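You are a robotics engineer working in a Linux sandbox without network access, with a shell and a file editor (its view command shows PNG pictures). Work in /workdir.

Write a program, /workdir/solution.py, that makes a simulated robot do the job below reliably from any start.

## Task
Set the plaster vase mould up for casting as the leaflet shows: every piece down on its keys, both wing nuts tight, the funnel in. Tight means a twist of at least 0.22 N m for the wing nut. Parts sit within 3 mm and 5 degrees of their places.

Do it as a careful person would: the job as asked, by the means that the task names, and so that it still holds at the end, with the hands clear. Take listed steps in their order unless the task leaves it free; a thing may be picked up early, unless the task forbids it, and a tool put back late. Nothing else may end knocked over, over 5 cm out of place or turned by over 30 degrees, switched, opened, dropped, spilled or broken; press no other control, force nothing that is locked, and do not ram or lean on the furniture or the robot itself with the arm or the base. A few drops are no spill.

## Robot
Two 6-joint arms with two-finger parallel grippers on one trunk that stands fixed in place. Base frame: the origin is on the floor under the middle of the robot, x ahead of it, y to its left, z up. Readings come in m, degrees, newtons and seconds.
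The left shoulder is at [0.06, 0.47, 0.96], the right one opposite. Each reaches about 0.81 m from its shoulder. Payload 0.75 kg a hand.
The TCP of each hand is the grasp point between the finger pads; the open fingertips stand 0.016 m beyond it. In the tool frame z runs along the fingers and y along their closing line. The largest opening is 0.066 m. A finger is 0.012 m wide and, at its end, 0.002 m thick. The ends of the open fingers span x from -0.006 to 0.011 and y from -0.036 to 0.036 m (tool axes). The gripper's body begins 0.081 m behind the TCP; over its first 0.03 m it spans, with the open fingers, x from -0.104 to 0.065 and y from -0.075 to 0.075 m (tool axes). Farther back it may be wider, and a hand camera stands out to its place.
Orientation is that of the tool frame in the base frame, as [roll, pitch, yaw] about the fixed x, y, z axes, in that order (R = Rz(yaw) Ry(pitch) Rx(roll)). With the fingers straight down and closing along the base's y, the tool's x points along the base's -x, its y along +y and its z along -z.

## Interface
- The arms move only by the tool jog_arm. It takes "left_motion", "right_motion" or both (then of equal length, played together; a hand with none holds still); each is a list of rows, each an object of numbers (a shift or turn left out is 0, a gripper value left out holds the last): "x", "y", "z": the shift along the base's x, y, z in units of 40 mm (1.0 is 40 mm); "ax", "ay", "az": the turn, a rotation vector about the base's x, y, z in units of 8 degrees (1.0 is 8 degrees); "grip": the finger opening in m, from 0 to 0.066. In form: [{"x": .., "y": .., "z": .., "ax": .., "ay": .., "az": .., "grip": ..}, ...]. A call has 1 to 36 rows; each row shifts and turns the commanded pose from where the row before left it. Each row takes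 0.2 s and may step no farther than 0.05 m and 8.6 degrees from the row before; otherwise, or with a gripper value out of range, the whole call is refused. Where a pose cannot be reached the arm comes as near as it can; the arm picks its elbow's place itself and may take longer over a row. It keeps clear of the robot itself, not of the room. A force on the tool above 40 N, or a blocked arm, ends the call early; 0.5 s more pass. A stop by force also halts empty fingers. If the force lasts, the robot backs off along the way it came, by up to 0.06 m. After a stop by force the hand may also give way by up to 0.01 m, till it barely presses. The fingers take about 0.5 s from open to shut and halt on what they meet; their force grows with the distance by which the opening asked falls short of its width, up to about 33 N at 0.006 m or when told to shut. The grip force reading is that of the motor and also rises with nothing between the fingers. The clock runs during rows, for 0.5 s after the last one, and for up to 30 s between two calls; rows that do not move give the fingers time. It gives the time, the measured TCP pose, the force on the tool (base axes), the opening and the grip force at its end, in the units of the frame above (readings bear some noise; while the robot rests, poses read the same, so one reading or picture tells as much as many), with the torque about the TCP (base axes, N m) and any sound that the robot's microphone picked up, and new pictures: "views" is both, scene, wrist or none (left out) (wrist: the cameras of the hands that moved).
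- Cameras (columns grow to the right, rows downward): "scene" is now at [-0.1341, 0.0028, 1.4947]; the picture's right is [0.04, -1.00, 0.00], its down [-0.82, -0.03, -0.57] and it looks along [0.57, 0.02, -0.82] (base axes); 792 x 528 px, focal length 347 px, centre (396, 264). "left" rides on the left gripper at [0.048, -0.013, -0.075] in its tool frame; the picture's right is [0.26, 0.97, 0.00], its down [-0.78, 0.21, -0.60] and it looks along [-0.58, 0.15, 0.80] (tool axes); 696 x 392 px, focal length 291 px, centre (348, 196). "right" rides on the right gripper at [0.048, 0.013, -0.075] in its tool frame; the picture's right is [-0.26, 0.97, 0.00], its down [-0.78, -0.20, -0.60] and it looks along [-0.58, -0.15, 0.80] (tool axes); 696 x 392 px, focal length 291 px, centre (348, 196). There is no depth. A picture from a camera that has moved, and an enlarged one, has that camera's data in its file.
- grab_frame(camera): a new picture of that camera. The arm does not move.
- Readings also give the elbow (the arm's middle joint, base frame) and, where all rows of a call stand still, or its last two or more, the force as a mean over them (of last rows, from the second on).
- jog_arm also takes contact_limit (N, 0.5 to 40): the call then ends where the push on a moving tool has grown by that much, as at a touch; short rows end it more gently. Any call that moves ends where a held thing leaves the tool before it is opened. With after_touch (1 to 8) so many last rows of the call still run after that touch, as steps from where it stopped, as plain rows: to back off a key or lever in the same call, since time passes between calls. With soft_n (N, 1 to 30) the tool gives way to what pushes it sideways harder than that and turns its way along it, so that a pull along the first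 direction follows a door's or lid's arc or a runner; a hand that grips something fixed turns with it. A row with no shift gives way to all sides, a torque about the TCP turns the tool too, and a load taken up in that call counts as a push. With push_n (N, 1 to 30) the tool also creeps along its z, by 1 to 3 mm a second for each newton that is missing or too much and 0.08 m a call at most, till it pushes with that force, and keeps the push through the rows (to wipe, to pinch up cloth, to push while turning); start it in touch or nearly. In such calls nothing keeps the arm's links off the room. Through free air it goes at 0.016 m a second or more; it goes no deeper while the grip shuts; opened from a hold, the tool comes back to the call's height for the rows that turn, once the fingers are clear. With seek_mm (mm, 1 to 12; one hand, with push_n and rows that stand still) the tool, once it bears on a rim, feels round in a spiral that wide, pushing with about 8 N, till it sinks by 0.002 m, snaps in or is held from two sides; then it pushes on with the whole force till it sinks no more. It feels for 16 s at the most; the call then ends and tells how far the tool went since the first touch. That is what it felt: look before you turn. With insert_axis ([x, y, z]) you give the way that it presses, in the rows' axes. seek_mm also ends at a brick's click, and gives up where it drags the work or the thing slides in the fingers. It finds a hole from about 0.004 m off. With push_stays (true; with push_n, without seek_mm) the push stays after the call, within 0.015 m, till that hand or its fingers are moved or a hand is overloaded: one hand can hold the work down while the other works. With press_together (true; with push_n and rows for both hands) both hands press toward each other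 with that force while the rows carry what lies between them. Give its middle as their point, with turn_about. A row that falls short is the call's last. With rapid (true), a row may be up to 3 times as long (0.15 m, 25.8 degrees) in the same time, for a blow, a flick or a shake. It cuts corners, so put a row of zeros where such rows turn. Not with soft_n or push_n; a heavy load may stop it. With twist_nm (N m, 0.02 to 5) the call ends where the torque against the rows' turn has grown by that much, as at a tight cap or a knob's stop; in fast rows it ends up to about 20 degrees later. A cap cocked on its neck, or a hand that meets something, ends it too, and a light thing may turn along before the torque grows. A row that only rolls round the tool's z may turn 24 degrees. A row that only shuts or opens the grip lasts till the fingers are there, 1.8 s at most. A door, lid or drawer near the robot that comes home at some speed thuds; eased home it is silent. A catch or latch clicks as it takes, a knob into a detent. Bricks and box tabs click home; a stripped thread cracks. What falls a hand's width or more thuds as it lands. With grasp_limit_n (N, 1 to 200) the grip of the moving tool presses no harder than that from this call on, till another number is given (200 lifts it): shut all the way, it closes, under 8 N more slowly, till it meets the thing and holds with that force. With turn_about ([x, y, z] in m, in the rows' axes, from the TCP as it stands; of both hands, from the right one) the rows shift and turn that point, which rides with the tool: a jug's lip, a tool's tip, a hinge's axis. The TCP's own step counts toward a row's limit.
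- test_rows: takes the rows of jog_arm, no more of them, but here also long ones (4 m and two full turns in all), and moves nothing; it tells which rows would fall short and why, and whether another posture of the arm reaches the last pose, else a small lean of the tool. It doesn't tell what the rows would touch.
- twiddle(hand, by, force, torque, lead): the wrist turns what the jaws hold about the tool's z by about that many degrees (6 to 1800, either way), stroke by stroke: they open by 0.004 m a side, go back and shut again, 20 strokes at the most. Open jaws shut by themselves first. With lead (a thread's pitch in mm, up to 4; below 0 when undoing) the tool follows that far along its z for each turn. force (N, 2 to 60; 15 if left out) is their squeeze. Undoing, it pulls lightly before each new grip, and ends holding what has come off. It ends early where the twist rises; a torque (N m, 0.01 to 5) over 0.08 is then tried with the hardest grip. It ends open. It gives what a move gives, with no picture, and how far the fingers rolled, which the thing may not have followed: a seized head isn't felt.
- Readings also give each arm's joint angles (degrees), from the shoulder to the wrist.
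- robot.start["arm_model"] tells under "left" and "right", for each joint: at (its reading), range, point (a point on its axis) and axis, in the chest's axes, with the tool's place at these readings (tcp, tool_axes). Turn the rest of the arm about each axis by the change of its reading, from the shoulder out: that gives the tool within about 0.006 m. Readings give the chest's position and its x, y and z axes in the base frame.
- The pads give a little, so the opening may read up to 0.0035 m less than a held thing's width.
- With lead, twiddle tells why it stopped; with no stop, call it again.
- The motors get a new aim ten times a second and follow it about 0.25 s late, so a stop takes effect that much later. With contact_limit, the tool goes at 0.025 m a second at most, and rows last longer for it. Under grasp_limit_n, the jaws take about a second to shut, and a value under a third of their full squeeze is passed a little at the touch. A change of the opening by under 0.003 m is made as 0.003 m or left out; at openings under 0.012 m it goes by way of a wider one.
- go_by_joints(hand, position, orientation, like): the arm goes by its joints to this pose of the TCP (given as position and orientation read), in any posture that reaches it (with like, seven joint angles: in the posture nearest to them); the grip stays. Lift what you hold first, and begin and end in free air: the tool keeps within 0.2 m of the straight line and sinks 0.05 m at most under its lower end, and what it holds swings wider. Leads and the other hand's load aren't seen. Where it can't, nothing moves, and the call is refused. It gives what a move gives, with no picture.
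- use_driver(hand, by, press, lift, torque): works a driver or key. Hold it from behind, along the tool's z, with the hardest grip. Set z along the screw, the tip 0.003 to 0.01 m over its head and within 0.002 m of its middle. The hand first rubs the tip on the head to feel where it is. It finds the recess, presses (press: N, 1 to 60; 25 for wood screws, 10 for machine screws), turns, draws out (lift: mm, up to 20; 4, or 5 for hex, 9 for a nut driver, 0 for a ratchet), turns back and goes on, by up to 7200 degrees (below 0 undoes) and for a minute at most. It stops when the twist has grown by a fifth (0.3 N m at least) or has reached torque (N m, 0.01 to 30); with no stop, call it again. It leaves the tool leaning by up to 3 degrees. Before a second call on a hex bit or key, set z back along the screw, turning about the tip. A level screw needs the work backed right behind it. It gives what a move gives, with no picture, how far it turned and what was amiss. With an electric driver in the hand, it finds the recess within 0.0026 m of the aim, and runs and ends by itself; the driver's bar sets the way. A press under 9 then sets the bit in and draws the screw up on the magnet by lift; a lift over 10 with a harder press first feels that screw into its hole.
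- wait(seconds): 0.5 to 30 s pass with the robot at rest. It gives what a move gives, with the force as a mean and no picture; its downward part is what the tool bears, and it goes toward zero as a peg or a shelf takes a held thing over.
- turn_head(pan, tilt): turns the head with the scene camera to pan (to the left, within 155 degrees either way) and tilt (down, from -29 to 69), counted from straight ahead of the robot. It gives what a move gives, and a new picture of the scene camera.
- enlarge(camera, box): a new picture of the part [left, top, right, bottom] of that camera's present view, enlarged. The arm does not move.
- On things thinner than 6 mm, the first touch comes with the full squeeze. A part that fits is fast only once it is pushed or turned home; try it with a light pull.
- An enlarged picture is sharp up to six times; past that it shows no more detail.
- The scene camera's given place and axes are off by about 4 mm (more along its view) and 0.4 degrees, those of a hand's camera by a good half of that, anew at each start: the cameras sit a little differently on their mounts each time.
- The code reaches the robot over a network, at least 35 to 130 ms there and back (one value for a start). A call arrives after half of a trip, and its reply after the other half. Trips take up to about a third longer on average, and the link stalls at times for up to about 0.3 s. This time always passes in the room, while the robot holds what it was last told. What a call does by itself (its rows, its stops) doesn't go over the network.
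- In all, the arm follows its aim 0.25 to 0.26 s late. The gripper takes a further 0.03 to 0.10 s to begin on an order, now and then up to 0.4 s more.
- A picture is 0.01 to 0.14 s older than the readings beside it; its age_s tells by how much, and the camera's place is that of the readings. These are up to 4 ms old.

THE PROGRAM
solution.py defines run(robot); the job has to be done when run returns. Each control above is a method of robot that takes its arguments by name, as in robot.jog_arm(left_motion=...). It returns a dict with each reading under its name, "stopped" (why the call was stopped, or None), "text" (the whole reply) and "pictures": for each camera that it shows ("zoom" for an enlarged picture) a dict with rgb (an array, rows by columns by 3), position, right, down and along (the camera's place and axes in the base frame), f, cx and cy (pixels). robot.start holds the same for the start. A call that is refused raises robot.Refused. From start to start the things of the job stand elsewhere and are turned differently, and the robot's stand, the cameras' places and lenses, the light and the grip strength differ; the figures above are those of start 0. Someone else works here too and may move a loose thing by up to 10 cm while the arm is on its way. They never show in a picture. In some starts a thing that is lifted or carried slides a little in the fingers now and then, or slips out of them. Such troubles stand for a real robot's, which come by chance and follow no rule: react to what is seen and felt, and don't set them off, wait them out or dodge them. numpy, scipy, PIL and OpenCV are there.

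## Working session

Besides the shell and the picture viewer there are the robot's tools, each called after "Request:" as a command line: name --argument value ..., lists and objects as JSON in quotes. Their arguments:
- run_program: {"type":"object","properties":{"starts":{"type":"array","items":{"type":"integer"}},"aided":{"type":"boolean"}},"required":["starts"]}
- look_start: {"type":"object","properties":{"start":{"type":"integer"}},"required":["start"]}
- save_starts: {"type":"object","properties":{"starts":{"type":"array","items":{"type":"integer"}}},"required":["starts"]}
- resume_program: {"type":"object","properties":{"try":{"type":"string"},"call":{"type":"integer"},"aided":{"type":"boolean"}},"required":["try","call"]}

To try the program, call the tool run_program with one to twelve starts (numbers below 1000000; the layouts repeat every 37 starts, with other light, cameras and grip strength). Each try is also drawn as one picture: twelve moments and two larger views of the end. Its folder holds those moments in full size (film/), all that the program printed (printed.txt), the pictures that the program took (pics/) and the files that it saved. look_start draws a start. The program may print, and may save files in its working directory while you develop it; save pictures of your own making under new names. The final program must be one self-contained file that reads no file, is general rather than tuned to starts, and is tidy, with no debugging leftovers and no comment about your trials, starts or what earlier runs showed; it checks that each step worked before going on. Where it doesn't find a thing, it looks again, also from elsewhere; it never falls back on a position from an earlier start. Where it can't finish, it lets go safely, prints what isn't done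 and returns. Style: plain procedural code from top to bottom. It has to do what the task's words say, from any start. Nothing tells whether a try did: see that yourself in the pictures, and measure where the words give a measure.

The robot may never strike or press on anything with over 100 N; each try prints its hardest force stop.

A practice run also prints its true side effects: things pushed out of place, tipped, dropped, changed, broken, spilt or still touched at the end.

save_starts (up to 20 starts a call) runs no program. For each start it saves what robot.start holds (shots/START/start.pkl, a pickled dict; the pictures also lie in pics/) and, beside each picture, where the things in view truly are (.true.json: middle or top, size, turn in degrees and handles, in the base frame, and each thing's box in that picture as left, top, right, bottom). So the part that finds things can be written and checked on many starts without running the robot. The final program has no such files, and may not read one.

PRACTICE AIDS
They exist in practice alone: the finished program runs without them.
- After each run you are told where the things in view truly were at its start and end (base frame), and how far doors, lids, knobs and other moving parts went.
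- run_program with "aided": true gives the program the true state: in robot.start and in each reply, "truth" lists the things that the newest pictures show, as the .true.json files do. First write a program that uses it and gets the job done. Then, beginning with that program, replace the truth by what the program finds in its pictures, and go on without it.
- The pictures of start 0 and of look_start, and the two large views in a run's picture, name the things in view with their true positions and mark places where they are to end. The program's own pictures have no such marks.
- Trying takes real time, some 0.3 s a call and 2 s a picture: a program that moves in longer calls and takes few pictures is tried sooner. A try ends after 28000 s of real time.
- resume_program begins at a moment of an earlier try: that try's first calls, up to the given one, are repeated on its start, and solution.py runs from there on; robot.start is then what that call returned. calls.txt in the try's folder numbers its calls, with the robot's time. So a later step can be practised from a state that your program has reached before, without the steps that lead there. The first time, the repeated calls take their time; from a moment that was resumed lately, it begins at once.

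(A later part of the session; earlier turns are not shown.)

```bash
cd /workdir/dev; cat p3_arm.py p4_find.py
```

```text
# ---------------------------------------------------------------- the arms' kinematics

JOINTS = [0, 1, 3, 4, 5, 6]
PLAY = np.array([0.11, 0.8, 0.36, 0.14, 0.15, 0.15])  # degrees of aim that friction swallows
STILL = np.array([0.04, 0.1, 0.1, 0.1, 0.1, 0.15])  # a joint with less to turn is left to its friction
SAG = np.array([0, -0.9, -0.5, 0, 0.1, 0])  # the aim that bears the arm's weight, before any is learned
OFFSETS = np.array([1, 1, 1.5, 3, 3, 3, 5, 3, 3])  # how far the joints (degrees) and the whole arm (mm) may read wrong
STRETCHED = 22.0  # the elbow's angle with the arm all but straight
WIDE = 0.066


def read_pose(reply, hand):
    T = pose(reply[hand + "_position"])
    T[:3, :3] = Rotation.from_euler("xyz", reply[hand + "_orientation"], degrees=True).as_matrix()
    return T


def new_arm(start, hand):
    """An arm's geometry, from the robot's own model, and what is known of its state."""
    model, chest = start["arm_model"][hand], np.array(start["chest position"])
    points, read = np.array(model["point"])[JOINTS] + chest, read_pose(start, hand)
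    tool = pose(model["tcp"] + chest)
    tool[:3, :3] = Rotation.from_matrix(np.array(model["tool_axes"]).T).as_matrix()
    at = np.array(model["at"])[JOINTS]
    return SimpleNamespace(
        name=hand, side=1 if hand == "left" else -1, points=points, tool=tool, at=at,
        axes=np.array(model["axis"])[JOINTS], limits=np.array(model["range"])[JOINTS],
        shoulder=points[1], hand_length=size(tool[:3, 3] - points[4]),
        reach=size(points[2] - points[1]) + size(points[4] - points[2]),
        told_mount=inv(read) @ camera_pose(start["pictures"][hand]), mount=None,
        read=read, aim=read, angles=at, bias=SAG, doubt=10.0,
        offsets=np.zeros(9), spread=np.diag(OFFSETS ** 2), error=(np.zeros(3), np.zeros(3)), width=start[hand + "_width"], held=None, hold=None, parked=False, shunned=[])


def forward(arm, angles):
    """The tool's pose at these joint angles, and its shift (m) and turn for a degree of each."""
    T, axes, points = np.eye(4), [], []
    for point, axis, change in zip(arm.points, arm.axes, angles - arm.at):
        axes.append(T[:3, :3] @ axis)
        points.append(carry(T, point))
        joint = pose(point, axis * change)
        joint[:3, 3] -= joint[:3, :3] @ point
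        T = T @ joint
    T = T @ arm.tool
    return T, np.c_[np.radians(np.cross(axes, T[:3, 3] - np.array(points))), axes].T


def solve_joints(arm, goal, angles, bounded=True):
    """The joint angles for a pose. Near the end of its reach or of a joint, the tool leans and keeps its place."""
    low, high = arm.limits[:, 0] + 6, arm.limits[:, 1] - 6
    low[2], low[5], high[5] = STRETCHED, -np.inf, np.inf
    weights = np.repeat([10 / MM, 1], 3)
    for _ in range(15):
        T, J = forward(arm, angles)
        J, miss = J * weights[:, None], np.concatenate(gap(goal, T)) * weights
        step = np.linalg.lstsq(J, miss, rcond=1e-7)[0]
        if bounded and np.any((angles + step < low) | (angles + step > high)):
            step = lsq_linear(J, miss, (low - angles, high - angles), method="bvls").x
        angles = angles + step * min(1.0, 25 / (np.abs(step).max() + 1e-9))
        if np.abs(step).max() < 1e-2:
            break
    return angles


def wrist_of(arm, T):
    """From the shoulder to the wrist, for this pose of the tool."""
    return T[:3, 3] - arm.hand_length * T[:3, 2] - arm.shoulder


def spare_reach(arm, T):
    return arm.reach - size(wrist_of(arm, T))


def posture(arm, T):
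    """The elbow-up joint angles for a pose of the tool."""
    wrist = wrist_of(arm, T)
    azimuth = np.degrees(np.arctan2(wrist[1], wrist[0]))
    roll = arm.side * wrap(yaw_of(T) - 180 - azimuth)
    angles = solve_joints(arm, T, np.array([-arm.side * azimuth, 25, 85, 0, 65, roll]))
    angles[5] = wrap(angles[5])
    return angles


def upright(at, yaw, lean=0.0):
    """A pose of the tool with its fingers down; a lean takes the wrist toward the camera's side."""
    return pose(at, (0, 0, yaw)) @ pose(turn=(0, 180 - lean, 0))


def true_pose(arm):
    return nudged(arm.read, *arm.error)


def as_read(arm, T):
    return nudged(T, -arm.error[0], -arm.error[1])


def error_rates(arm, angles):
    """How the tool's error (mm, degrees) follows from the offsets of the joints and of the whole arm."""
    return np.c_[forward(arm, angles)[1] / np.repeat([MM, 1], 3)[:, None], np.eye(6)[:, :3]]


def expected_error(arm, angles):
    error = error_rates(arm, angles) @ arm.offsets
    return error[:3] * MM, error[3:]


def learn_error(arm):
    """Refines the arm's offsets by the error that has just been seen."""
    rates, spread = error_rates(arm, arm.angles), arm.spread + np.diag((0.08 * OFFSETS) ** 2)
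    gain = spread @ rates.T @ np.linalg.inv(rates @ spread @ rates.T + np.diag(np.repeat([2.0, 0.7], 3) ** 2))
    arm.offsets = arm.offsets + gain @ (np.r_[arm.error[0] / MM, arm.error[1]] - rates @ arm.offsets)
    arm.spread = spread - gain @ rates @ spread


# ---------------------------------------------------------------- moving

def note(job, reply):
    """Takes in a reply's readings."""
    job.reply = reply
    for arm in job.arms:
        arm.read, arm.width = read_pose(reply, arm.name), reply[arm.name + "_width"]
        arm.angles = solve_joints(arm, arm.read, np.array(reply[arm.name + "_joint angles"])[JOINTS], False)
    return reply


def rows_of(plans):
    """For each step of the (arm, aims) pairs, a row for each arm; long steps are split."""
    steps = []
    for gaps in zip(*([gap(b, a) for a, b in zip([arm.aim] + aims, aims)] for arm, aims in plans)):
        count = int(max(max(size(shift) / 0.045, size(turn) / 8.3) for shift, turn in gaps)) + 1
        rows = [np.r_[shift / 0.04, turn / 8] / count for shift, turn in gaps]
        steps += [[dict(zip(("x", "y", "z", "ax", "ay", "az"), row.tolist())) for row in rows] for _ in range(count)]
    return steps


def jog(job, plans, grip=None, **options):
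    """Plays the aims of (arm, aims) pairs together; tells whether all of it ran."""
    steps = rows_of(plans)
    for row in steps[0] if grip is not None else []:
        row["grip"] = float(grip)
    for first in range(0, len(steps), 36):
        motions = {arm.name + "_motion": [step[k] for step in steps[first:first + 36]]
                   for k, (arm, _) in enumerate(plans)}
        reply = note(job, job.robot.jog_arm(views="none", **motions, **options))
        ran = not reply["stopped"] and "out of reach" not in reply["text"]
        if reply.get("sound"): dbg("SOUND", reply["sound"], reply["time_s"])  # DBG
        for arm, aims in plans:
            arm.aim, arm.doubt, arm.parked = (aims[-1], arm.doubt, False) if ran else (arm.read, 10.0, False)
        if not ran:
            dbg("STOPPED", reply["time_s"], reply["stopped"], [l for l in reply["text"].split("\n") if "reach" in l])  # DBG
            return False
    return True


def set_grip(job, arms, opening, **options):
    jog(job, [(arm, [arm.aim] * 3) for arm in arms], opening, **options)


def led_aims(arm, path):
    """Aims for a path of joint angles that lead each joint by its play, in the way it turns."""
    aims, turned, way = [], arm.angles, np.zeros(6)
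    for angles in path:
        moves = np.abs(angles - turned) > STILL
        way, turned = np.where(moves, np.sign(angles - turned), way), np.where(moves, angles, turned)
        aims.append(forward(arm, angles + arm.bias + way * PLAY)[0])
    return aims


def follow(job, paths, free=True, **options):
    """Moves (arm, joint path) pairs together. In free air a share of the miss at the end is learned,
    the larger the farther the arm has come."""
    for arm, path in paths:
        arm.doubt += 0.15 + (size(gap(forward(arm, path[-1])[0], arm.read)[0]) / 0.025) ** 2
    before = [arm.angles for arm, _ in paths]  # DBG
    ran = jog(job, [(arm, led_aims(arm, path + path[-1:])) for arm, path in paths], **options)
    for (arm, path), b in zip(paths, before): open("moves.txt", "a").write(f"{job.reply['time_s']} {arm.name[0]} {int(free)} n{len(path)} want {(path[-1] - b).round(2)} miss {(path[-1] - arm.angles).round(2)} bias {arm.bias.round(2)} d {arm.doubt:.1f} mm {(gap(arm.read, forward(arm, path[-1])[0])[0] / MM).round(1)}\n")  # DBG
    if ran and free:
        for arm, path in paths:
            miss = path[-1] - arm.angles
            arm.doubt = arm.doubt / (arm.doubt + 1)
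            arm.bias = arm.bias + arm.doubt * miss * min(1.0, 2.5 / (np.abs(miss).max() + 1e-9))
    return ran


def eased(count):
    """Shares of a way, from rest to rest, that take no step longer than one in count."""
    steps = np.minimum(np.minimum(np.arange(1, count + 3), np.arange(count + 2, 0, -1)), 3)
    return np.cumsum(steps) / steps.sum()


def straight(arm, angles, goal, step=0.012):
    """The joint path from these angles along a straight line to a pose, as the arm reads it."""
    start, path = forward(arm, angles)[0], []
    shift, turn = gap(goal, start)
    for share in eased(int(max(size(shift) / step, size(turn) / 3)) + 1):
        angles = solve_joints(arm, nudged(start, share * shift, share * turn), angles)
        path.append(angles)
    return path


def swept(arm, angles, goal):
    """The joint path on which all joints turn evenly from these angles to those."""
    shares = np.linspace(0, 1, 6)[:, None]
    stations = [forward(arm, between)[0] for between in angles + shares * (goal - angles)]
    gaps = [gap(b, a) for a, b in zip(stations, stations[1:])]
    count = int(5 * max(max(size(shift) / 0.03, size(turn) / 6.5) for shift, turn in gaps)) + 1
    return list(angles + eased(count)[:, None] * (goal - angles))


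def shift_by(job, arm, shift, step=0.012, **options):
    return follow(job, [(arm, straight(arm, arm.angles, nudged(arm.read, shift), step))], **options)


def glide(job, arm, goal, step=0.012, **options):
    """Moves the tool along a straight line to a true pose."""
    return follow(job, [(arm, straight(arm, arm.angles, as_read(arm, goal), step))], **options)


def miss_of(arm, goal, points):
    """How far the worst of these points of the tool is off; its height counts less."""
    off = carry(goal, points) - carry(true_pose(arm), points)
    return max(np.linalg.norm(off[:, :2], axis=1).max(), 0.7 * np.abs(off[:, 2]).max())


def settle(job, arm, goal, points, slack):
    """Corrects the tool till these points of it are within the slack of a true pose."""
    for attempt in range(8):
        dbg("   settle", round(miss_of(arm, goal, points) / MM, 1), *((g * k).round(1) for g, k in zip(gap(goal, true_pose(arm)), (1000, 1))))  # DBG
        if miss_of(arm, goal, points) < slack * max(1, attempt / 4):
            break
        if not glide(job, arm, goal):
            return False
    return miss_of(arm, goal, points) < 2.5 * slack


# ---------------------------------------------------------------- finding things

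LEVEL = (6, 6, 0.2, 0.1, 0.1, 6)  # the slack of a thing that stands on a level top
TOPPLED = pose((-0.031, 0, 0.0067), (0, 67.1, 0))  # the funnel on its side


def overhead(view, poses, centre, extent, cell):
    """A patch of the table as the same camera would show it if it looked straight down."""
    camera = poses[view["rig"]] @ view["mount"]
    down = pose(camera[:3, 3])
    down[:3, :3] = np.array([-Y, -X, -Z]).T
    columns, rows = np.meshgrid(np.arange(int(extent[1] / cell)), np.arange(int(extent[0] / cell)))
    corner = np.array(centre) + np.array(extent) / 2
    points = np.dstack([corner[0] - cell * rows, corner[1] - cell * columns, 0 * rows + BOARD])
    coarse = cell * view["f"] / size(np.r_[centre, BOARD] - camera[:3, 3])
    rgb = sample(cv2.GaussianBlur(view["rgb"], (0, 0), 0.4 * coarse), project(view, camera, points)[0])
    return {"rig": view["rig"], "mount": inv(poses[view["rig"]]) @ down, "maps": edge_maps(rgb), "rgb": rgb,
            "f": (camera[2, 3] - BOARD) / cell, "centre": (corner - camera[:2, 3])[::-1] / cell,
            "middle": np.array(centre), "cell": cell}


def standing_poses(patch, poses, name, count):
    """The best (score, pose) guesses for a thing that stands anywhere in an overhead patch."""
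    form, (rows, columns) = FORMS[name], patch["rgb"].shape[:2]
    floor, level = TABLE if name == "board" else BOARD, form["dims"][2]
    maps = np.array([cv2.GaussianBlur(m, (0, 0), 1.0) for m in patch["maps"]])
    step = np.degrees(3 * patch["cell"] / (form["dims"][0] / 2))
    yaws = np.linspace(0, form["period"], int(form["period"] / step) + 2)[:-1]
    low, high, scores = (-(columns // 2), -(rows // 2)), (columns // 2, rows // 2), []
    for yaw in yaws:
        trial = {patch["rig"]: poses[patch["rig"]], name: flat(*patch["middle"], floor, yaw)}
        own, pixels, normals, _ = visible_edges(patch, trial, name, FORMS)
        near = np.flatnonzero(np.abs(own[:, 2] - level) < 0.021)
        near = near[np.linspace(0, len(near) - 1, min(len(near), 90)).astype(int)]
        scores.append(votes(maps, pixels[near], normals[near], low, high))
    height = (poses[patch["rig"]] @ patch["mount"])[2, 3] - floor - level
    return [(value, flat(*(patch["middle"] - (np.array([v, u]) + low[::-1]) * height / patch["f"]), floor,
                         yaws[np.argmax([score[v, u] for score in scores])]))
            for value, u, v in peaks(np.max(scores, axis=0), count, 5)]


def toppled_poses(patch, poses, name, count):
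    """(Score, pose) guesses for a funnel that lies on its side, where an overhead patch is greenest."""
    green = cv2.GaussianBlur(patch["rgb"] @ np.float32(FORMS[name]["tint"]), (0, 0), 0.015 / patch["cell"])
    eye = (poses[patch["rig"]] @ patch["mount"])[:3, 3]
    return [(value, flat(*eye[:2] - ((u, v) - patch["centre"])[::-1] * (eye[2] - BOARD - level) / patch["f"], BOARD, yaw)
             @ TOPPLED) for value, u, v in peaks(green, 3, int(0.05 / patch["cell"]))
            for level in (0.02, 0.026, 0.032) for yaw in np.arange(0, 360, 1080 / count)]


def corners_of(name, T):
    return carry(T, FORMS[name]["corners"])


def floor_of(name, T):
    return corners_of(name, T)[:, 2].min()


def footprint(name, T, margin=0.0):
    middle, sides, yaw = cv2.minAreaRect(np.float32(corners_of(name, T)[:, :2] / MM))
    return middle, tuple(np.array(sides) + 2 * margin / MM), yaw


def overlap(one, two):
    return cv2.rotatedRectangleIntersection(one, two)[0] != cv2.INTERSECT_NONE


def over_board(board, point, margin=0.0):
    return bool(np.all(np.abs(carry(inv(board), point)[:2]) < FORMS["board"]["dims"][:2] / 2 - margin))


def tint_fits(view, poses, name):
    form, camera = FORMS[name], poses[view["rig"]] @ view["mount"]
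    colour = sample(view["rgb"], project(view, camera, carry(poses[name], form["face"]))[0][None])[0].mean(axis=0)
    return colour @ form["tint"] >= 0.5 * size(colour - colour.mean()) * size(form["tint"])


def enough(name):
    """The share of a thing's edges that a picture has to bear out."""
    return 0.58 if name == "funnel" else 0.72


def on_mould(poses, name):
    return name in PARTS and name in poses and floor_of(name, poses[name]) > BOARD + 0.008


def placed(poses, name, T):
    """The poses with this thing at T; the base takes along what is on it."""
    if name != "base" or name not in poses:
        return poses | {name: T}
    T = T @ flat(0, 0, 0, 180 * (abs(wrap(yaw_of(T) - yaw_of(poses[name]))) > 90))
    return poses | {part: T @ inv(poses[name]) @ poses[part] for part in PARTS if on_mould(poses, part)} | {name: T}


def check_guess(view, poses, name, guess):
    """Fits a thing from a guess; gives the share of its edges that the view bears out, and its pose.
    The share is None where the view shows too little of the place."""
    trial, eye = placed(poses, name, guess), (poses[view["rig"]] @ view["mount"])[:3, 3]
    (share, count), = fit([(view, name)], trial, FORMS, {name: (trial[name], LEVEL)}, (2.5, 1.5, 0.9, 0.6))
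    middle = carry(trial[name], FORMS[name]["dims"] * Z / 2)
    if name != "board" and abs(floor_of(name, guess) - BOARD) < 0.004 and not over_board(poses["board"], middle, -0.002):
        lower = nudged(trial[name], (middle - eye) * (TABLE - BOARD) / (middle - eye)[2])
        return check_guess(view, poses, name, lower)
    if count < 0.3 * len(outline(FORMS[name], carry(inv(guess), eye))[0]):
        return None, guess
    return share * (1 if tint_fits(view, trial, name) else 0.7), trial[name]


def leaflet_frame(board):
    """The middle of the board's far edge, with x pointing away; the leaflet stands behind it."""
    return flat(*board[:2, 3], TABLE, wrap(yaw_of(board) + 90, 180)) @ pose((FORMS["board"]["dims"][1] / 2, 0, 0))


def search(patches, poses, name, guess=standing_poses):
    """Looks for a thing in (view, patch) pairs, where nothing else is known to be; gives its pose or None."""
    count = 72 if guess is toppled_poses else 16 if name.startswith("nut") else 6
    guesses = [(value, T, view) for view, patch in patches for value, T in guess(patch, poses, name, count)]
    taken = [footprint(other, poses[other], -0.007) for other in ["base"] + PARTS
             if other in poses and other != name and not on_mould(poses, other)]
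    checks = []
    for _, T, view in sorted(guesses, key=lambda guess: -guess[0]):
        behind = carry(inv(leaflet_frame(poses["board"])), T[:3, 3]) if "board" in poses else np.zeros(3)
        if (behind[0] < 0.06 or abs(behind[1]) > 0.3) and len(checks) < count and \
                not any(overlap(footprint(name, T, -0.005), place) for place in taken):
            checks.append(check_guess(view, poses, name, T))
    share, T = max(checks, key=lambda check: check[0] or 0.0, default=(None, None))
    dbg("  search", name, share and round(share, 2), T is not None and (T[:3, 3].round(3), round(yaw_of(T))))  # DBG
    return T if (share or 0.0) > enough(name) else None


def find_missing(poses, missing, looks):
    """Searches (view, middle of a patch) pairs for the missing things; gives those that it doesn't find."""
    patches, left = {}, []
    for name in missing:
        cell = 0.001 if name.startswith("nut") else 0.0018
        if cell not in patches:
            patches[cell] = [(view, overhead(view, poses, middle, (0.5, 0.5), cell)) for view, middle in looks]
        found = search(patches[cell], poses, name)
        if found is None and name == "funnel":
            found = search(patches[cell], poses, name, toppled_poses)
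        if found is None:
            left.append(name)
        else:
            poses.update(placed(poses, name, found))
    return left
```

```bash
cd /workdir/dev; cat p5_plan.py
```

```text
# ---------------------------------------------------------------- planning
# A hold is the tool's pose in the frame of the thing it grips; a way is (cost, arm, hold).

SEATS = {"foot": (0, 14), "blue": (28, 32), "pink": (28, 68), "top": (0, 104), "bar": (0, 120),
         "nut": (ROD_X, 132), "funnel": (0, 108)}
GRIPS = {  # the pinch's height, its offsets along the thing, and the hand's yaws
    "foot": [(11, range(-40, 41, 10), (0, 180))], "top": [(10, range(-40, 41, 10), (0, 180))],
    "blue": [(25, (-10, 0, 10), (0, 180))], "pink": [(25, (-10, 0, 10), (0, 180))],
    "bar": [(8.5, range(-40, 41, 20), (0, 180))], "funnel": [(47, [0], range(0, 360, 30))],
    "nut": [(7.5, [0], (0, 180, 20, 200, -20, 160)), (14, [0], (90, 270))]}
PINCH = pose((0.0035, 0, 0.013))
FERRY_COST = {"funnel": 3}  # it topples easily


def kind_of(name):
    return name.rstrip("12")


def near(one, two, distance):
    return size(one[:3, 3] - two[:3, 3]) < distance


def seat_of(poses, name):
    """Where a part belongs. Of two like parts the left one takes the left seat, if both are free."""
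    x, z = SEATS[kind_of(name)]
    if name == "funnel" and on_mould(poses, "top") and on_mould(poses, "bar"):
        return flat(*(poses["top"][:2, 3] + poses["bar"][:2, 3]) / 2, poses["base"][2, 3] + z * MM)
    seats = [poses["base"] @ flat(0, 0, 0, yaw) @ pose((x * MM, 0, z * MM)) for yaw in (0, 180)]
    twins = [poses[other] for other in poses if other != name and kind_of(other) == kind_of(name)]
    for seat, other in (seats, seats[::-1]):
        if near(poses[name], seat, 0.03) or any(near(twin, other, 0.03) for twin in twins):
            return seat
    leftmost = all(poses[name][1, 3] >= twin[1, 3] for twin in twins)
    return (max if leftmost else min)(seats, key=lambda seat: seat[1, 3])


def foresee(poses, base, name):
    """The poses as they will be when this part's turn comes."""
    poses = poses | {"base": base}
    return poses | {other: seat_of(poses, other) for other in PARTS[:PARTS.index(name)] if other in poses}


def obstacles(poses, floor, skip=None):
    """What a hand has to keep off: points of the things above a floor, the floor, and the leaflet."""
    points = np.vstack([carry(T, FORMS[name]["skin"]) for name, T in poses.items() if name in FORMS and name != skip])
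    return SimpleNamespace(points=points[points[:, 2] > floor + 0.003], floor=floor,
                           leaflet=inv(leaflet_frame(poses["board"])))


def loaded(opening, name, hold):
    """The bodies of the gripper and of the thing that it holds, in the tool frame."""
    hand, thing = gripper(opening), FORMS[name]
    return {"solids": hand["solids"] + [planes @ hold for planes in thing["solids"]],
            "corners": np.vstack([hand["corners"], carry(inv(hold), thing["corners"])])}


def clearance(arm, T, body, room):
    """How far a hand and its forearm keep from the things, the leaflet and the robot's deck,
    and how far from the floor."""
    own, forearm, corners = carry(inv(T), room.points), wrist_of(arm, T), carry(T, body["corners"])
    gaps = [(planes[:, :3] @ own.T + planes[:, 3:]).max(axis=0).min(initial=1) for planes in body["solids"]]
    along = np.clip((room.points - arm.shoulder) @ forearm / (forearm @ forearm), 0, 1)
    gaps.append(np.linalg.norm(room.points - arm.shoulder - np.outer(along, forearm), axis=1).min(initial=1) - 0.04)
    x, y, z = carry(room.leaflet, corners).T
    gaps.append(np.maximum(0.02 + 0.56 * np.maximum(z, 0.08) - x, np.abs(y) - 0.3).min())
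    gaps.append(np.maximum(corners[:, 0] - 0.19, corners[:, 2] - 0.84).min())
    return min(gaps), corners[:, 2].min() - room.floor


def width_at(name, hold):
    return float(np.ptp(carry(inv(hold), FORMS[name]["corners"])[:, 1]))


def opening_for(name, hold):
    return min(WIDE, round(width_at(name, hold) + 0.018, 3))


def strain(arm, T, opening, room, margin):
    """The cost of a pose of the tool; infinite if it can't be taken with that margin."""
    spare = min(spare_reach(arm, T), spare_reach(arm, raised(T, 0.03)))
    if spare < 2 * margin - 0.004:
        return np.inf
    free, height = clearance(arm, T, gripper(opening), room)
    if free < margin or height < margin - 0.0045:
        return np.inf
    angles = posture(arm, T)
    if np.any(np.abs(angles - arm.limits.mean(axis=1)) > np.ptp(arm.limits, axis=1) / 2 - 2000 * margin) \
            or angles[4] < 3000 * margin:
        return np.inf
    return max(0, 0.02 - spare) / 0.005 + max(0, 0.014 - free) / 0.003 + (angles[5] / 150) ** 4


def workable(poses, name, T, ways, margin=0.005):
    """Those of the ways that can be taken with the thing at T, with their strain added, best first."""
    room = obstacles(poses | {name: T}, floor_of(name, T), name if name != "base" else None)
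    rated = [(cost + strain(arm, T @ hold, opening_for(name, hold), room, margin), arm, hold)
             for cost, arm, hold in ways]
    return sorted((way for way in rated if way[0] < np.inf), key=lambda way: way[0])


def all_ways(arms, name):
    """The ways to grip a part; those that have failed before cost more."""
    ways = []
    for height, offsets, yaws in GRIPS[kind_of(name)]:
        for x, yaw, lean, arm in itertools.product(offsets, yaws, range(-40, 41, 10), arms):
            hold = upright((x * MM, 0, height * MM), yaw, lean) @ inv(PINCH)
            failures = sum(part == name and np.allclose(hold, other) for part, other in arm.shunned)
            ways.append(((lean / 20) ** 2 + (x / 25) ** 2 + (name != "funnel") * (yaw % 180 > 0) + failures, arm, hold))
    return ways


def seating_plans(arms, poses, name):
    """All (way, seat) by which the part could be set on its seat, whatever its present place."""
    step, ways = 30 if kind_of(name) == "nut" else max(FORMS[name]["period"], 60), all_ways(arms, name)
    seats = [seat_of(poses, name) @ flat(0, 0, 0, yaw) for yaw in range(0, 360, step)]
    return [(way, seat) for seat in seats for way in workable(poses, name, seat, ways)]


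def best_plan(poses, name, T, plans):
    """The cheapest of the (way, goal) plans by which the part can be picked up at T, or None."""
    best = {}
    for way, goal in sorted(plans, key=lambda plan: -plan[0][0]):
        best[way[1].name, id(way[2])] = way, goal
    ways = workable(poses, name, T, [way for way, _ in best.values()])
    return (ways[0], best[ways[0][1].name, id(ways[0][2])][1]) if ways else None


def on_board(poses, name, T):
    """How far the thing's corners keep inside the board's edges."""
    corners = carry(inv(poses["board"]) @ T, FORMS[name]["corners"])
    return (FORMS["board"]["dims"][:2] / 2 - np.abs(corners[:, :2])).min()


def ring_place(poses):
    return tuple(carry(poses["board"], (0.2, 0, 0))[:2] / MM), (30, 30), 0


def lane(poses, target):
    """The footprints that the base sweeps on its way to the target."""
    shift, turn = gap(target, poses["base"])
    return [footprint("base", nudged(poses["base"], share * shift, share * turn), 0.012)
            for share in np.linspace(0, 1, 5)]


def in_lane(name, T, places):
    return any(overlap(footprint(name, T), place) for place in places)


def free_spots(poses, name):
    """(Cost, pose) of the spots on the board where a part has room."""
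    taken = [footprint(other, T) for other, T in poses.items() if other in FORMS and other not in (name, "board")]
    taken.append(ring_place(poses))
    spots, yaws = [], range(0, 360, 90 if name == "funnel" else 45)
    for x, y, yaw in itertools.product(np.arange(-0.36, 0.37, 0.02), np.arange(-0.14, 0.15, 0.02), yaws):
        T = poses["board"] @ flat(x, y, BOARD - TABLE, yaw)
        inside = on_board(poses, name, T)
        if inside > 0.005 and not near(T, poses[name], 0.02):
            crowded = [any(overlap(footprint(name, T, margin), place) for place in taken) for margin in (0.012, 0.03)]
            if not crowded[0]:
                spots.append((0.2 * size(T[:3, 3] - poses[name][:3, 3]) + 0.04 * crowded[1] + 0.02 * (inside < 0.015), T))
    return spots


def ferry_plan(arms, poses, name, ways, target, places):
    """A (way, goal) that takes a part to a free spot, off the given places, from which it can be seated
    with the base at its target; or else to one from which the other hand can take it on."""
    future = foresee(poses, target, name)
    plans, spots = seating_plans(arms, future, name), free_spots(poses, name)
    setters = [arm for arm in arms if any(way[1] is arm for way, _ in plans)]
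    takers = [arm for arm in setters if not any(way[1] is arm for way in ways)]
    for direct in (True, False):
        hands, found = setters if direct else takers, []
        ranked = [(cost + max(0.54, min(size(T[:2, 3] - arm.shoulder[:2]) for arm in hands)), T) for cost, T in spots
                  if hands and min(size(T[:2, 3] - way[1].shoulder[:2]) for way in ways) < 0.68
                  and not (direct and in_lane(name, T, places))]
        for rank, T in sorted(ranked, key=lambda spot: spot[0])[:500]:
            onward = workable(poses, name, T, ways[:24])
            then = onward and (best_plan(future, name, T, plans) if direct
                               else workable(poses, name, T, all_ways(takers, name)))
            if then:
                found.append((rank + 0.01 * (onward[0][0] + then[0][0]), onward[0], T))
            if len(found) == 12:
                break
        if found:
            return min(found, key=lambda plan: plan[0])[1:]
    return None


def clearing_plan(arms, poses, name, target):
    """A (part, way, goal) that ferries this part, or else a neighbour that is in the hand's way."""
    loose = [part for part in PARTS if part in poses and (part == name or not on_mould(poses, part))]
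    for part in sorted(loose, key=lambda part: size(poses[part][:3, 3] - poses[name][:3, 3]))[:4]:
        places, without = lane(poses, target), {other: T for other, T in poses.items() if other != part}
        if part != name:
            places.append(footprint(name, poses[name], 0.08))
            before, after = (workable(scene, name, poses[name], all_ways(arms, name)) for scene in (poses, without))
            if len(after) == len(before):
                continue
        ways = workable(poses, part, poses[part], all_ways(arms, part))
        plan = ways and ferry_plan(arms, poses, part, ways, target, places)
        if plan:
            return part, *plan
    return None


def hooks(arms, poses, name):
    """For a top that lies too far off for any hold: the ways to set shut fingers into its hole, best first."""
    T = poses[name]
    if name != "top" or min(size(T[:2, 3] - arm.shoulder[:2]) for arm in arms) < 0.59:
        return []
    ways = [((lean / 20) ** 2, arm, upright((0, 0, 0.012), yaw, lean) @ inv(PINCH))
            for arm, yaw, lean in itertools.product(arms, range(0, 360, 20), range(-35, 36, 5))]
    return workable(poses, name, T, ways)


def base_margin(arms, poses, T):
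    """The reach to spare, with the fingers straight down, over the rods of a base at T; and, leaning a little,
    over the seats of the halves."""
    halves = [poses[name][1, 3] for name in PARTS[1:5] if name in poses] or [0.0]
    setter = arms[0] if np.mean(halves) >= 0 else arms[1]
    rods = [max(spare_reach(arm, upright(point, 0)) for arm in arms) - 0.014
            for point in carry(T, box((-ROD_X, ROD_X), [0], [165]) * MM)]
    seats = [spare_reach(setter, upright(point, 0)) + 0.025 for point in carry(T, box((-28, 28), [0], [130]) * MM)]
    return min(rods + seats)


def seating_cost(arms, poses, target, name):
    """What it costs to seat a part from where it is, with the base at a target; None if it can't be done."""
    future = foresee(poses, target, name)
    plan = best_plan(future, name, poses[name], seating_plans(arms, future, name))
    return plan and plan[0][0]


def base_target(arms, poses):
    """The place on the board where the arms can work on the base and least has to be ferried for it."""
    now, options, parts = poses["base"], [], [name for name in PARTS if name in poses]
    for x, y, turn in itertools.product(np.arange(0.28, 0.5, 0.01), np.arange(-0.14, 0.15, 0.01), range(-90, 91, 10)):
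        T = flat(x, y, BOARD, yaw_of(now) + turn)
        inside = on_board(poses, "base", T)
        if inside > -0.03:
            cost = 400 * max(0, 0.012 - base_margin(arms, poses, T)) + 200 * max(0, 0.003 - inside)
            options.append((cost + 5 * size(T[:3, 3] - now[:3, 3]) + abs(turn) / 30, T))
    rated, shortlist = [], []
    for cost, T in sorted(options, key=lambda option: option[0])[:400]:
        places = lane(poses, T)
        blockers = [name for name in parts if in_lane(name, poses[name], places)]
        cost += 100 * any(overlap(ring_place(poses), place) for place in places)
        rated.append((cost + sum(FERRY_COST.get(name, 1) for name in blockers), T, blockers))
    for cost, T, blockers in sorted(rated, key=lambda option: option[0]):
        if len(shortlist) < 5 and not any(near(T, other, 0.025) and size(gap(T, other)[1]) < 15 for _, other in shortlist):
            costs = {name: seating_cost(arms, poses, T, name) for name in parts if name not in blockers}
            cost += sum(1.5 * FERRY_COST.get(name, 1) if c is None else 0.15 * c for name, c in costs.items())
            shortlist.append((cost, T))
    return min(shortlist, key=lambda option: option[0])[1]


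def rod_plan(arms, poses, target):
    """A way for each arm to grip a rod, and a goal toward the target that both can draw the base to."""
    shift, turn = gap(target, poses["base"])
    for along, round_ in ((1, 1), (1, 0.5), (0.5, 0.5), (1, 0.25), (0.5, 0.25), (0.25, 0.25), (1, 0), (0.5, 0), (0, 0.15)):
        goal, pairs = nudged(poses["base"], along * shift, round_ * turn), []
        if max(size(along * shift) / 0.008, size(round_ * turn) / 4) < 1 or along != round_ and \
                any(in_lane(name, poses[name], lane(poses, goal)) for name in PARTS if name in poses):
            continue
        for end in (1, -1):
            choices = []
            for arm in arms:
                holds = [upright((end * arm.side * ROD_X * MM, 0, 0.07), yaw, lean) @ pose((-0.003, 0, -0.004))
                         for yaw in range(0, 360, 15) for lean in (35, 45, 55)]
                ways = [(5 * hold[2, 2] + 5, arm, hold) for hold in holds]
                choices.append(workable(poses, "base", goal, workable(poses, "base", poses["base"], ways)))
            pairs += [(left, right) for left, right in itertools.product(*choices)
                      if all(size(carry(left[2] - right[2], -back * Z)) > 0.2 for back in (0.1, 0.2))]
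        if pairs:
            return min(pairs, key=lambda pair: pair[0][0] + pair[1][0]), goal
    return None


def to_clear(arms, poses, target):
    """The parts that lie in the base's way, and the others that could not be seated from where they are."""
    parts, places = [name for name in PARTS if name in poses], lane(poses, target)
    blockers = [name for name in parts if target is not poses["base"] and in_lane(name, poses[name], places)]
    return blockers, (name for name in parts if name not in blockers and seating_cost(arms, poses, target, name) is None)
```

```bash
cd /workdir/dev; cat p6_look.py
```

```text
# ---------------------------------------------------------------- looking

HAND_SLACK, KNOWN = (8, 8, 5, 5, 5, 5), (2, 2, 0.3, 0.2, 0.2, 1)
KEYED, PERCHED, THREADED = (2, 2, 0.05, 0.05, 0.05, 2), (2, 2, 1, 2, 2, 3), (0.5, 0.5, 3, 1, 1, 10)
HAND_REACH, ASTRAY = (8, 8, 6, 4, 4, 4), (12, 12, 12, 8, 8, 12)
FINE = (1.5, 1.0, 0.6, 0.4, 0.25)
def keep_sight(job, kind, arm, *args):  # DBG
    import pickle  # DBG
    if hasattr(job.robot, "calls"): pickle.dump((kind, job.poses, arm, args), open(f"s{SHOWN[0] + 1:03d}_{job.robot.calls}.pkl", "wb"))  # DBG


def scene_view(job, points):
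    """An enlarged picture of these points from the head."""
    pixels = project(job.whole, job.poses["head"], points)[0]
    middle, span = (pixels.min(axis=0) + pixels.max(axis=0)) / 2, np.ptp(pixels, axis=0)
    frame = np.array(job.whole["rgb"].shape[1::-1])
    reach = frame / 2 * np.clip((span / frame).max(), 1 / 6, 1)
    middle = np.clip(middle, reach, frame - reach)
    reply = job.robot.enlarge(camera="scene", box=np.r_[middle - reach, middle + reach].astype(int).tolist())
    return make_view(reply["pictures"]["zoom"], "head", np.eye(4))


def wrist_picture(job, arm):
    picture = job.robot.grab_frame(camera=arm.name)["pictures"][arm.name]
    arm.read = camera_pose(picture) @ inv(arm.told_mount)
    arm.angles = solve_joints(arm, arm.read, arm.angles, False)
    return picture


def mean_share(support):
    shares, counts = np.array(support).reshape(-1, 2).T
    return float(shares @ counts / (counts.sum() + 10))


def borne_out(links, support, mover):
    """The share of edges that the pictures bear out, in those links that change as the mover moves."""
    views = {}
    for (view, name), entry in zip(links, support):
        if (view["rig"] == mover) != (name == mover):
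            views.setdefault(id(view), []).append(entry)
    counts = [sum(count for _, count in entries) for entries in views.values()]
    return mean_share([(np.dot(*np.transpose(entries)) / max(count, 1), min(count, 200))
                       for entries, count in zip(views.values(), counts)])


def lock_on(links, poses, forms, free, mover, reach, sure=1.0, spreads=(1.8, 1.1, 0.7, 0.45)):
    """Fits from where the mover is thought to be and, unless that gives a sure share, from the places within
    its reach that the views suggest. Gives the best share of edges borne out, and the poses that go with it."""
    def fitted(start):
        trial = poses | {mover: start}
        return borne_out(links, fit(links, trial, forms, free, spreads), mover), trial

    results = [fitted(poses[mover])]
    if results[0][0] < sure:
        results += map(fitted, likely_places(links, poses, forms, mover, reach))
    return max(results, key=lambda result: result[0])


def lock_thing(view, poses, forms, name, slack, reach, sure=0.85):
    """Locks on to one thing in a view, trying a nut at all its turns; gives the share and the thing's pose."""
    results = []
    for yaw in (0, 30, -30, 60, -60, 90) if kind_of(name) == "nut" else [0]:
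        guess = poses[name] @ flat(0, 0, 0, yaw)
        share, trial = lock_on([(view, name)], poses | {name: guess}, forms, {name: (guess, slack)}, name, reach, sure)
        results.append((share, trial[name]))
        if share > sure:
            break
    return max(results, key=lambda result: result[0])


def find_mount(job, arm):
    """Finds where a hand's camera really sits, from the fingers' edges at two openings."""
    poses, forms, links = {"camera": arm.told_mount}, {}, []
    for opening in (0.025, WIDE):
        set_grip(job, [arm], opening)
        poses[opening], forms[opening] = np.eye(4), gripper(arm.width) | {"solids": []}
        links.insert(0, (make_view(wrist_picture(job, arm), "camera", np.eye(4)), opening))
    free = {"camera": (arm.told_mount, (2.5, 2.5, 2.5, 0.2, 0.2, 0.2))}
    share, poses = lock_on(links, poses, forms, free, "camera", (3, 3, 2, 0.2, 0.2, 0.2), 1, (1.5, 1.0, 0.6, 0.35, 0.2))
    dbg("mount", arm.name, round(share, 2), *((g * k).round(2) for g, k in zip(gap(poses["camera"], arm.told_mount), (1000, 1))))  # DBG
    show(links[0][0], poses, [WIDE], forms, "mount")  # DBG
    arm.mount = poses["camera"] if share > 0.5 else arm.told_mount


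def holding(arm):
    return bool(arm.held) and arm.width > max(0.004, width_at(arm.held, arm.hold) - 0.014)


def check_hold(arm, picture):
    """Finds how the held thing sits in the fingers, where it may have slid or swung; tells whether it is there."""
    name = arm.held
    links, forms = [(make_view(picture, "hand", arm.mount), name)], {"hand": gripper(arm.width), name: FORMS[name]}
    results = []
    for swing in (0, 20, -20):
        guess = PINCH @ pose(turn=(0, swing, 0)) @ inv(arm.hold @ PINCH)
        results.append(lock_on(links, {"hand": np.eye(4), name: guess}, forms, {name: (guess, (4, 1, 4, 1.5, 6, 1.5))},
                               name, (6, 0.7, 6, 1, 8, 1), 0.85, (1.5, 0.9, 0.5, 0.3)))
        if results[-1][0] > 0.7:
            break
    share, poses = max(results, key=lambda result: result[0])
    dbg("   hold", round(share, 2), *((g * k).round(1) for g, k in zip(gap(poses[name], inv(arm.hold)), (1000, 1))))  # DBG
    if share > 0.45:
        arm.hold = inv(poses[name])
    return share > 0.45


def neighbours(job, T):
    return [name for name in FORMS if name in job.poses and (name == "board" or near(job.poses[name], T, 0.25))]


def mould_anchors(job):
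    return ["base"] + [name for name in PARTS if name in job.done]


def take_error(arm, tool, share, telling):
    """Keeps how far the tool truly is from where it reads, if the pictures leave no doubt."""
    error = gap(tool, arm.read)
    dbg("   sight", round(share, 2), (error[0] / MM).round(1), error[1].round(1), "off", ((error[0] - arm.error[0]) / MM).round(1), (error[1] - arm.error[1]).round(1), "L" * int(telling))  # DBG
    sound = share > 0.6 and size(error[0]) < 0.035 and size(error[1]) < 14
    if sound:
        arm.error = error
        if telling:
            learn_error(arm)
    return sound


def take_pose(job, name, T):
    """Keeps a thing's pose as seen; that corrects a nut's count of turns, as it may have slipped in the fingers."""
    if on_rod(job.poses, name):
        job.turned[name] += wrap(yaw_of(job.poses[name]) - yaw_of(T), 180)
    job.poses[name] = T


def sight_thing(job, arm, name, again):
    """Finds where the empty hand truly is, and the thing that it is to grip; tells whether it could."""
    keep_sight(job, "thing", arm, name, again)  # DBG
    view = make_view(wrist_picture(job, arm), "hand", arm.mount)
    poses, forms = job.poses | {"hand": true_pose(arm)}, FORMS | {"hand": gripper(arm.width)}
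    mounted = on_mould(poses, name)
    others = mould_anchors(job) if mounted else neighbours(job, poses["hand"])
    names = [name] + [other for other in others if other != name]
    links, free = [(view, other) for other in names], {"hand": (poses["hand"], HAND_SLACK)}
    _, poses = lock_on(links, poses, forms, free, "hand", HAND_REACH, 0.8 if again else 1)
    slack = THREADED if on_rod(poses, name) else PERCHED if mounted else LEVEL
    poses[name] = lock_thing(view, poses, forms, name, slack, slack)[1]
    free |= {other: (poses[other], KNOWN if other != name else slack) for other in names}
    support = fit(links, poses, forms, free, FINE)
    dbg("   thing", *((g * k).round(1) for g, k in zip(gap(poses[name], job.poses[name]), (1000, 1))), ' '.join(f"{n}:{s:.2f}/{c}" for (v, n), (s, c) in zip(links, support) if c))  # DBG
    show(view, poses, names, forms, "sight")  # DBG
    if not take_error(arm, poses["hand"], mean_share(support[:1]), not again and mean_share(support) > 0.75):
        return False
    take_pose(job, name, poses[name])
    return True


def sight_load(job, arm, anchors, again):
    """Finds where the hand and its load truly are, against the anchors if there are any; tells whether it could."""
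    keep_sight(job, "load", arm, anchors, again)  # DBG
    picture, name = wrist_picture(job, arm), arm.held
    if not (holding(arm) and check_hold(arm, picture)):
        return False
    fingers = [planes @ inv(arm.hold) for planes in gripper(arm.width)["solids"]]
    forms = FORMS | {name: FORMS[name] | {"solids": FORMS[name]["solids"] + fingers}}
    poses = job.poses | {name: true_pose(arm) @ inv(arm.hold)}
    view = make_view(picture, name, arm.hold @ arm.mount)
    head = scene_view(job, np.vstack([corners_of(other, poses[other]) for other in anchors[:1] + [name]]))
    others = [other for other in neighbours(job, poses[name]) if other not in anchors + [name]]
    main = [(head, name)] + list(itertools.product((view, head), anchors))
    links = main + [(view, other) for other in others]
    free = {name: (poses[name], HAND_SLACK)}
    if anchors:
        free["head"] = poses["head"], (1.5, 1.5, 1.5, 0.1, 0.1, 0.1)
    _, poses = lock_on(links, poses, forms, free, name, HAND_REACH, 0.8 if again else 1)
    support = fit(links, poses, forms, free | {other: (poses[other], KNOWN) for other in others}, FINE)
    dbg("   load", ' '.join(f"{'H' if v is head else ''}{n}:{s:.2f}/{c}" for (v, n), (s, c) in zip(links, support) if c and (v is view or n == name)))  # DBG
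    show(view, poses, anchors + others + [name], forms, "sight", head)  # DBG
    share = borne_out(links, support, name)
    return take_error(arm, poses[name] @ arm.hold, share, not again and share > 0.75)


def is_seated(poses, name):
    if name not in poses:
        return False
    off = inv(seat_of(poses, name)) @ poses[name]
    yaw = wrap(yaw_of(off), 1 if kind_of(name) == "nut" else FORMS[name]["period"])
    return size(off[:2, 3]) < 0.003 and -0.004 < off[2, 3] < 0.0025 and tilt_of(off) < 3 and abs(yaw) < 3


def on_rod(poses, name):
    """Whether this is a nut that has gone down over its rod."""
    if kind_of(name) != "nut" or name not in poses:
        return False
    off = poses[name][:3, 3] - seat_of(poses, name)[:3, 3]
    return size(off[:2]) < 0.005 and -0.005 < off[2] < 0.013


def check_mould(job):
    """Measures the parts on the base in a close picture; forgets those that aren't there."""
    view, poses = scene_view(job, corners_of("base", job.poses["base"])), dict(job.poses)
    firm = [name for name in PARTS if name in job.done and kind_of(name) != "nut"]
    links, free = [(view, name) for name in ["base"] + firm], {"head": (poses["head"], (4, 4, 4, 0.4, 0.4, 0.4))}
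    fit(links, poses, FORMS, free)
    support = fit(links, poses, FORMS, free | {name: (poses[name], KEYED) for name in firm}, FINE)
    firm = [name for name, (share, count) in zip(firm, support[1:]) if share > 0.5 or count < 20]
    dbg("  firm", ' '.join(f"{n}:{s:.2f}{(gap(poses[n], seat_of(poses, n))[0][:2] / MM).round(1)}" for (_, n), (s, c) in list(zip(links, support))[1:] if s < 0.7 or n in ("top", "bar")))  # DBG
    for name in [name for name in PARTS if on_mould(poses, name)]:
        if name not in firm:
            slack = THREADED if on_rod(poses, name) else PERCHED
            results = [lock_thing(view, poses, FORMS, name, slack, np.maximum(slack, 3))]
            for drop in (0, 0.015, 0.03) if results[0][0] < 0.7 else []:
                results.append(lock_thing(view, poses | {name: raised(poses[name], -drop)}, FORMS, name, ASTRAY, ASTRAY))
            share, poses[name] = max(results, key=lambda result: result[0] + 0.12 * (result is results[0]))
            dbg("  mould", name, round(share, 2), len(results), *((g * k).round(1) for g, k in zip(gap(poses[name], seat_of(poses, name)), (1000, 1))))  # DBG
            if share < 0.5:
                del poses[name], job.poses[name]
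            if not on_rod(poses, name):
                job.done, job.tight = job.done - {name}, job.tight - {name}
        if name in poses:
            take_pose(job, name, poses[name])
    show(view, poses, ["base"] + [name for name in PARTS if on_mould(poses, name)], FORMS, "mould")  # DBG


def survey(job):
    """Finds all things anew with the head's camera, first where they were, then anywhere; gives the missing ones."""
    poses, first, missing = job.poses, "base" not in job.poses, ["base"]
    tiles = {y: scene_view(job, box((0.25, 0.72), (y - 0.25, y + 0.25), [BOARD])) for y in (0.28, 0, -0.28)}
    looks, parts = [(tile, (0.48, y)) for y, tile in tiles.items()], sorted(PARTS, key=lambda n: -FORMS[n]["dims"][1])
    for name in [name for name in ["base"] + parts if name in poses and not on_mould(poses, name)]:
        share, T = check_guess(tiles[min(tiles, key=lambda y: abs(y - poses[name][1, 3]))], poses, name, poses[name])
        if share is None or share > enough(name):
            poses.update(placed(poses, name, T))
            missing = [other for other in missing if other != name]
        elif name != "base":
            del poses[name]
        if share is not None and share <= enough(name): dbg("  gone", name, round(share, 2))  # DBG
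    missing = find_missing(poses, missing, looks)
    if not missing and any(on_mould(poses, name) for name in PARTS):
        check_mould(job)
    missing += find_missing(poses, [name for name in parts if name not in poses], looks)
    if first:
        names = [name for name in poses if name in FORMS]
        free = {name: (poses[name], (10, 10, 0.1, 0.05, 0.05, 6)) for name in names}
        free["head"] = poses["head"], (3, 3, 8, 0.4, 0.4, 0.2)
        fit(list(itertools.product(tiles.values(), names)), poses, FORMS, free, (1.5, 1.0, 0.6, 0.4, 0.3))
    return missing


def search_by_hand(job, arm, missing):
    """Looks for the missing things with a hand's camera, from where it is; gives those that it doesn't find."""
    view = make_view(wrist_picture(job, arm), "hand", arm.mount)
    poses, forms = job.poses | {"hand": true_pose(arm)}, FORMS | {"hand": gripper(arm.width)}
    links = [(view, name) for name in FORMS if name in poses and name not in missing]
    share, poses = lock_on(links, poses, forms, {"hand": (poses["hand"], HAND_SLACK)}, "hand", HAND_REACH, 1, (4, 2.5, 1.5, 1))
    show(view, poses, [name for _, name in links], forms, "search")  # DBG
    if take_error(arm, poses["hand"], share, False):
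        camera = poses["hand"] @ arm.mount
        middle = camera[:2, 3] + camera[:2, 2] * (BOARD - camera[2, 3]) / camera[2, 2]
        missing = find_missing(poses, missing, [(view, middle)])
        job.poses.update({name: poses[name] for name in FORMS if name in poses})
    return missing
```

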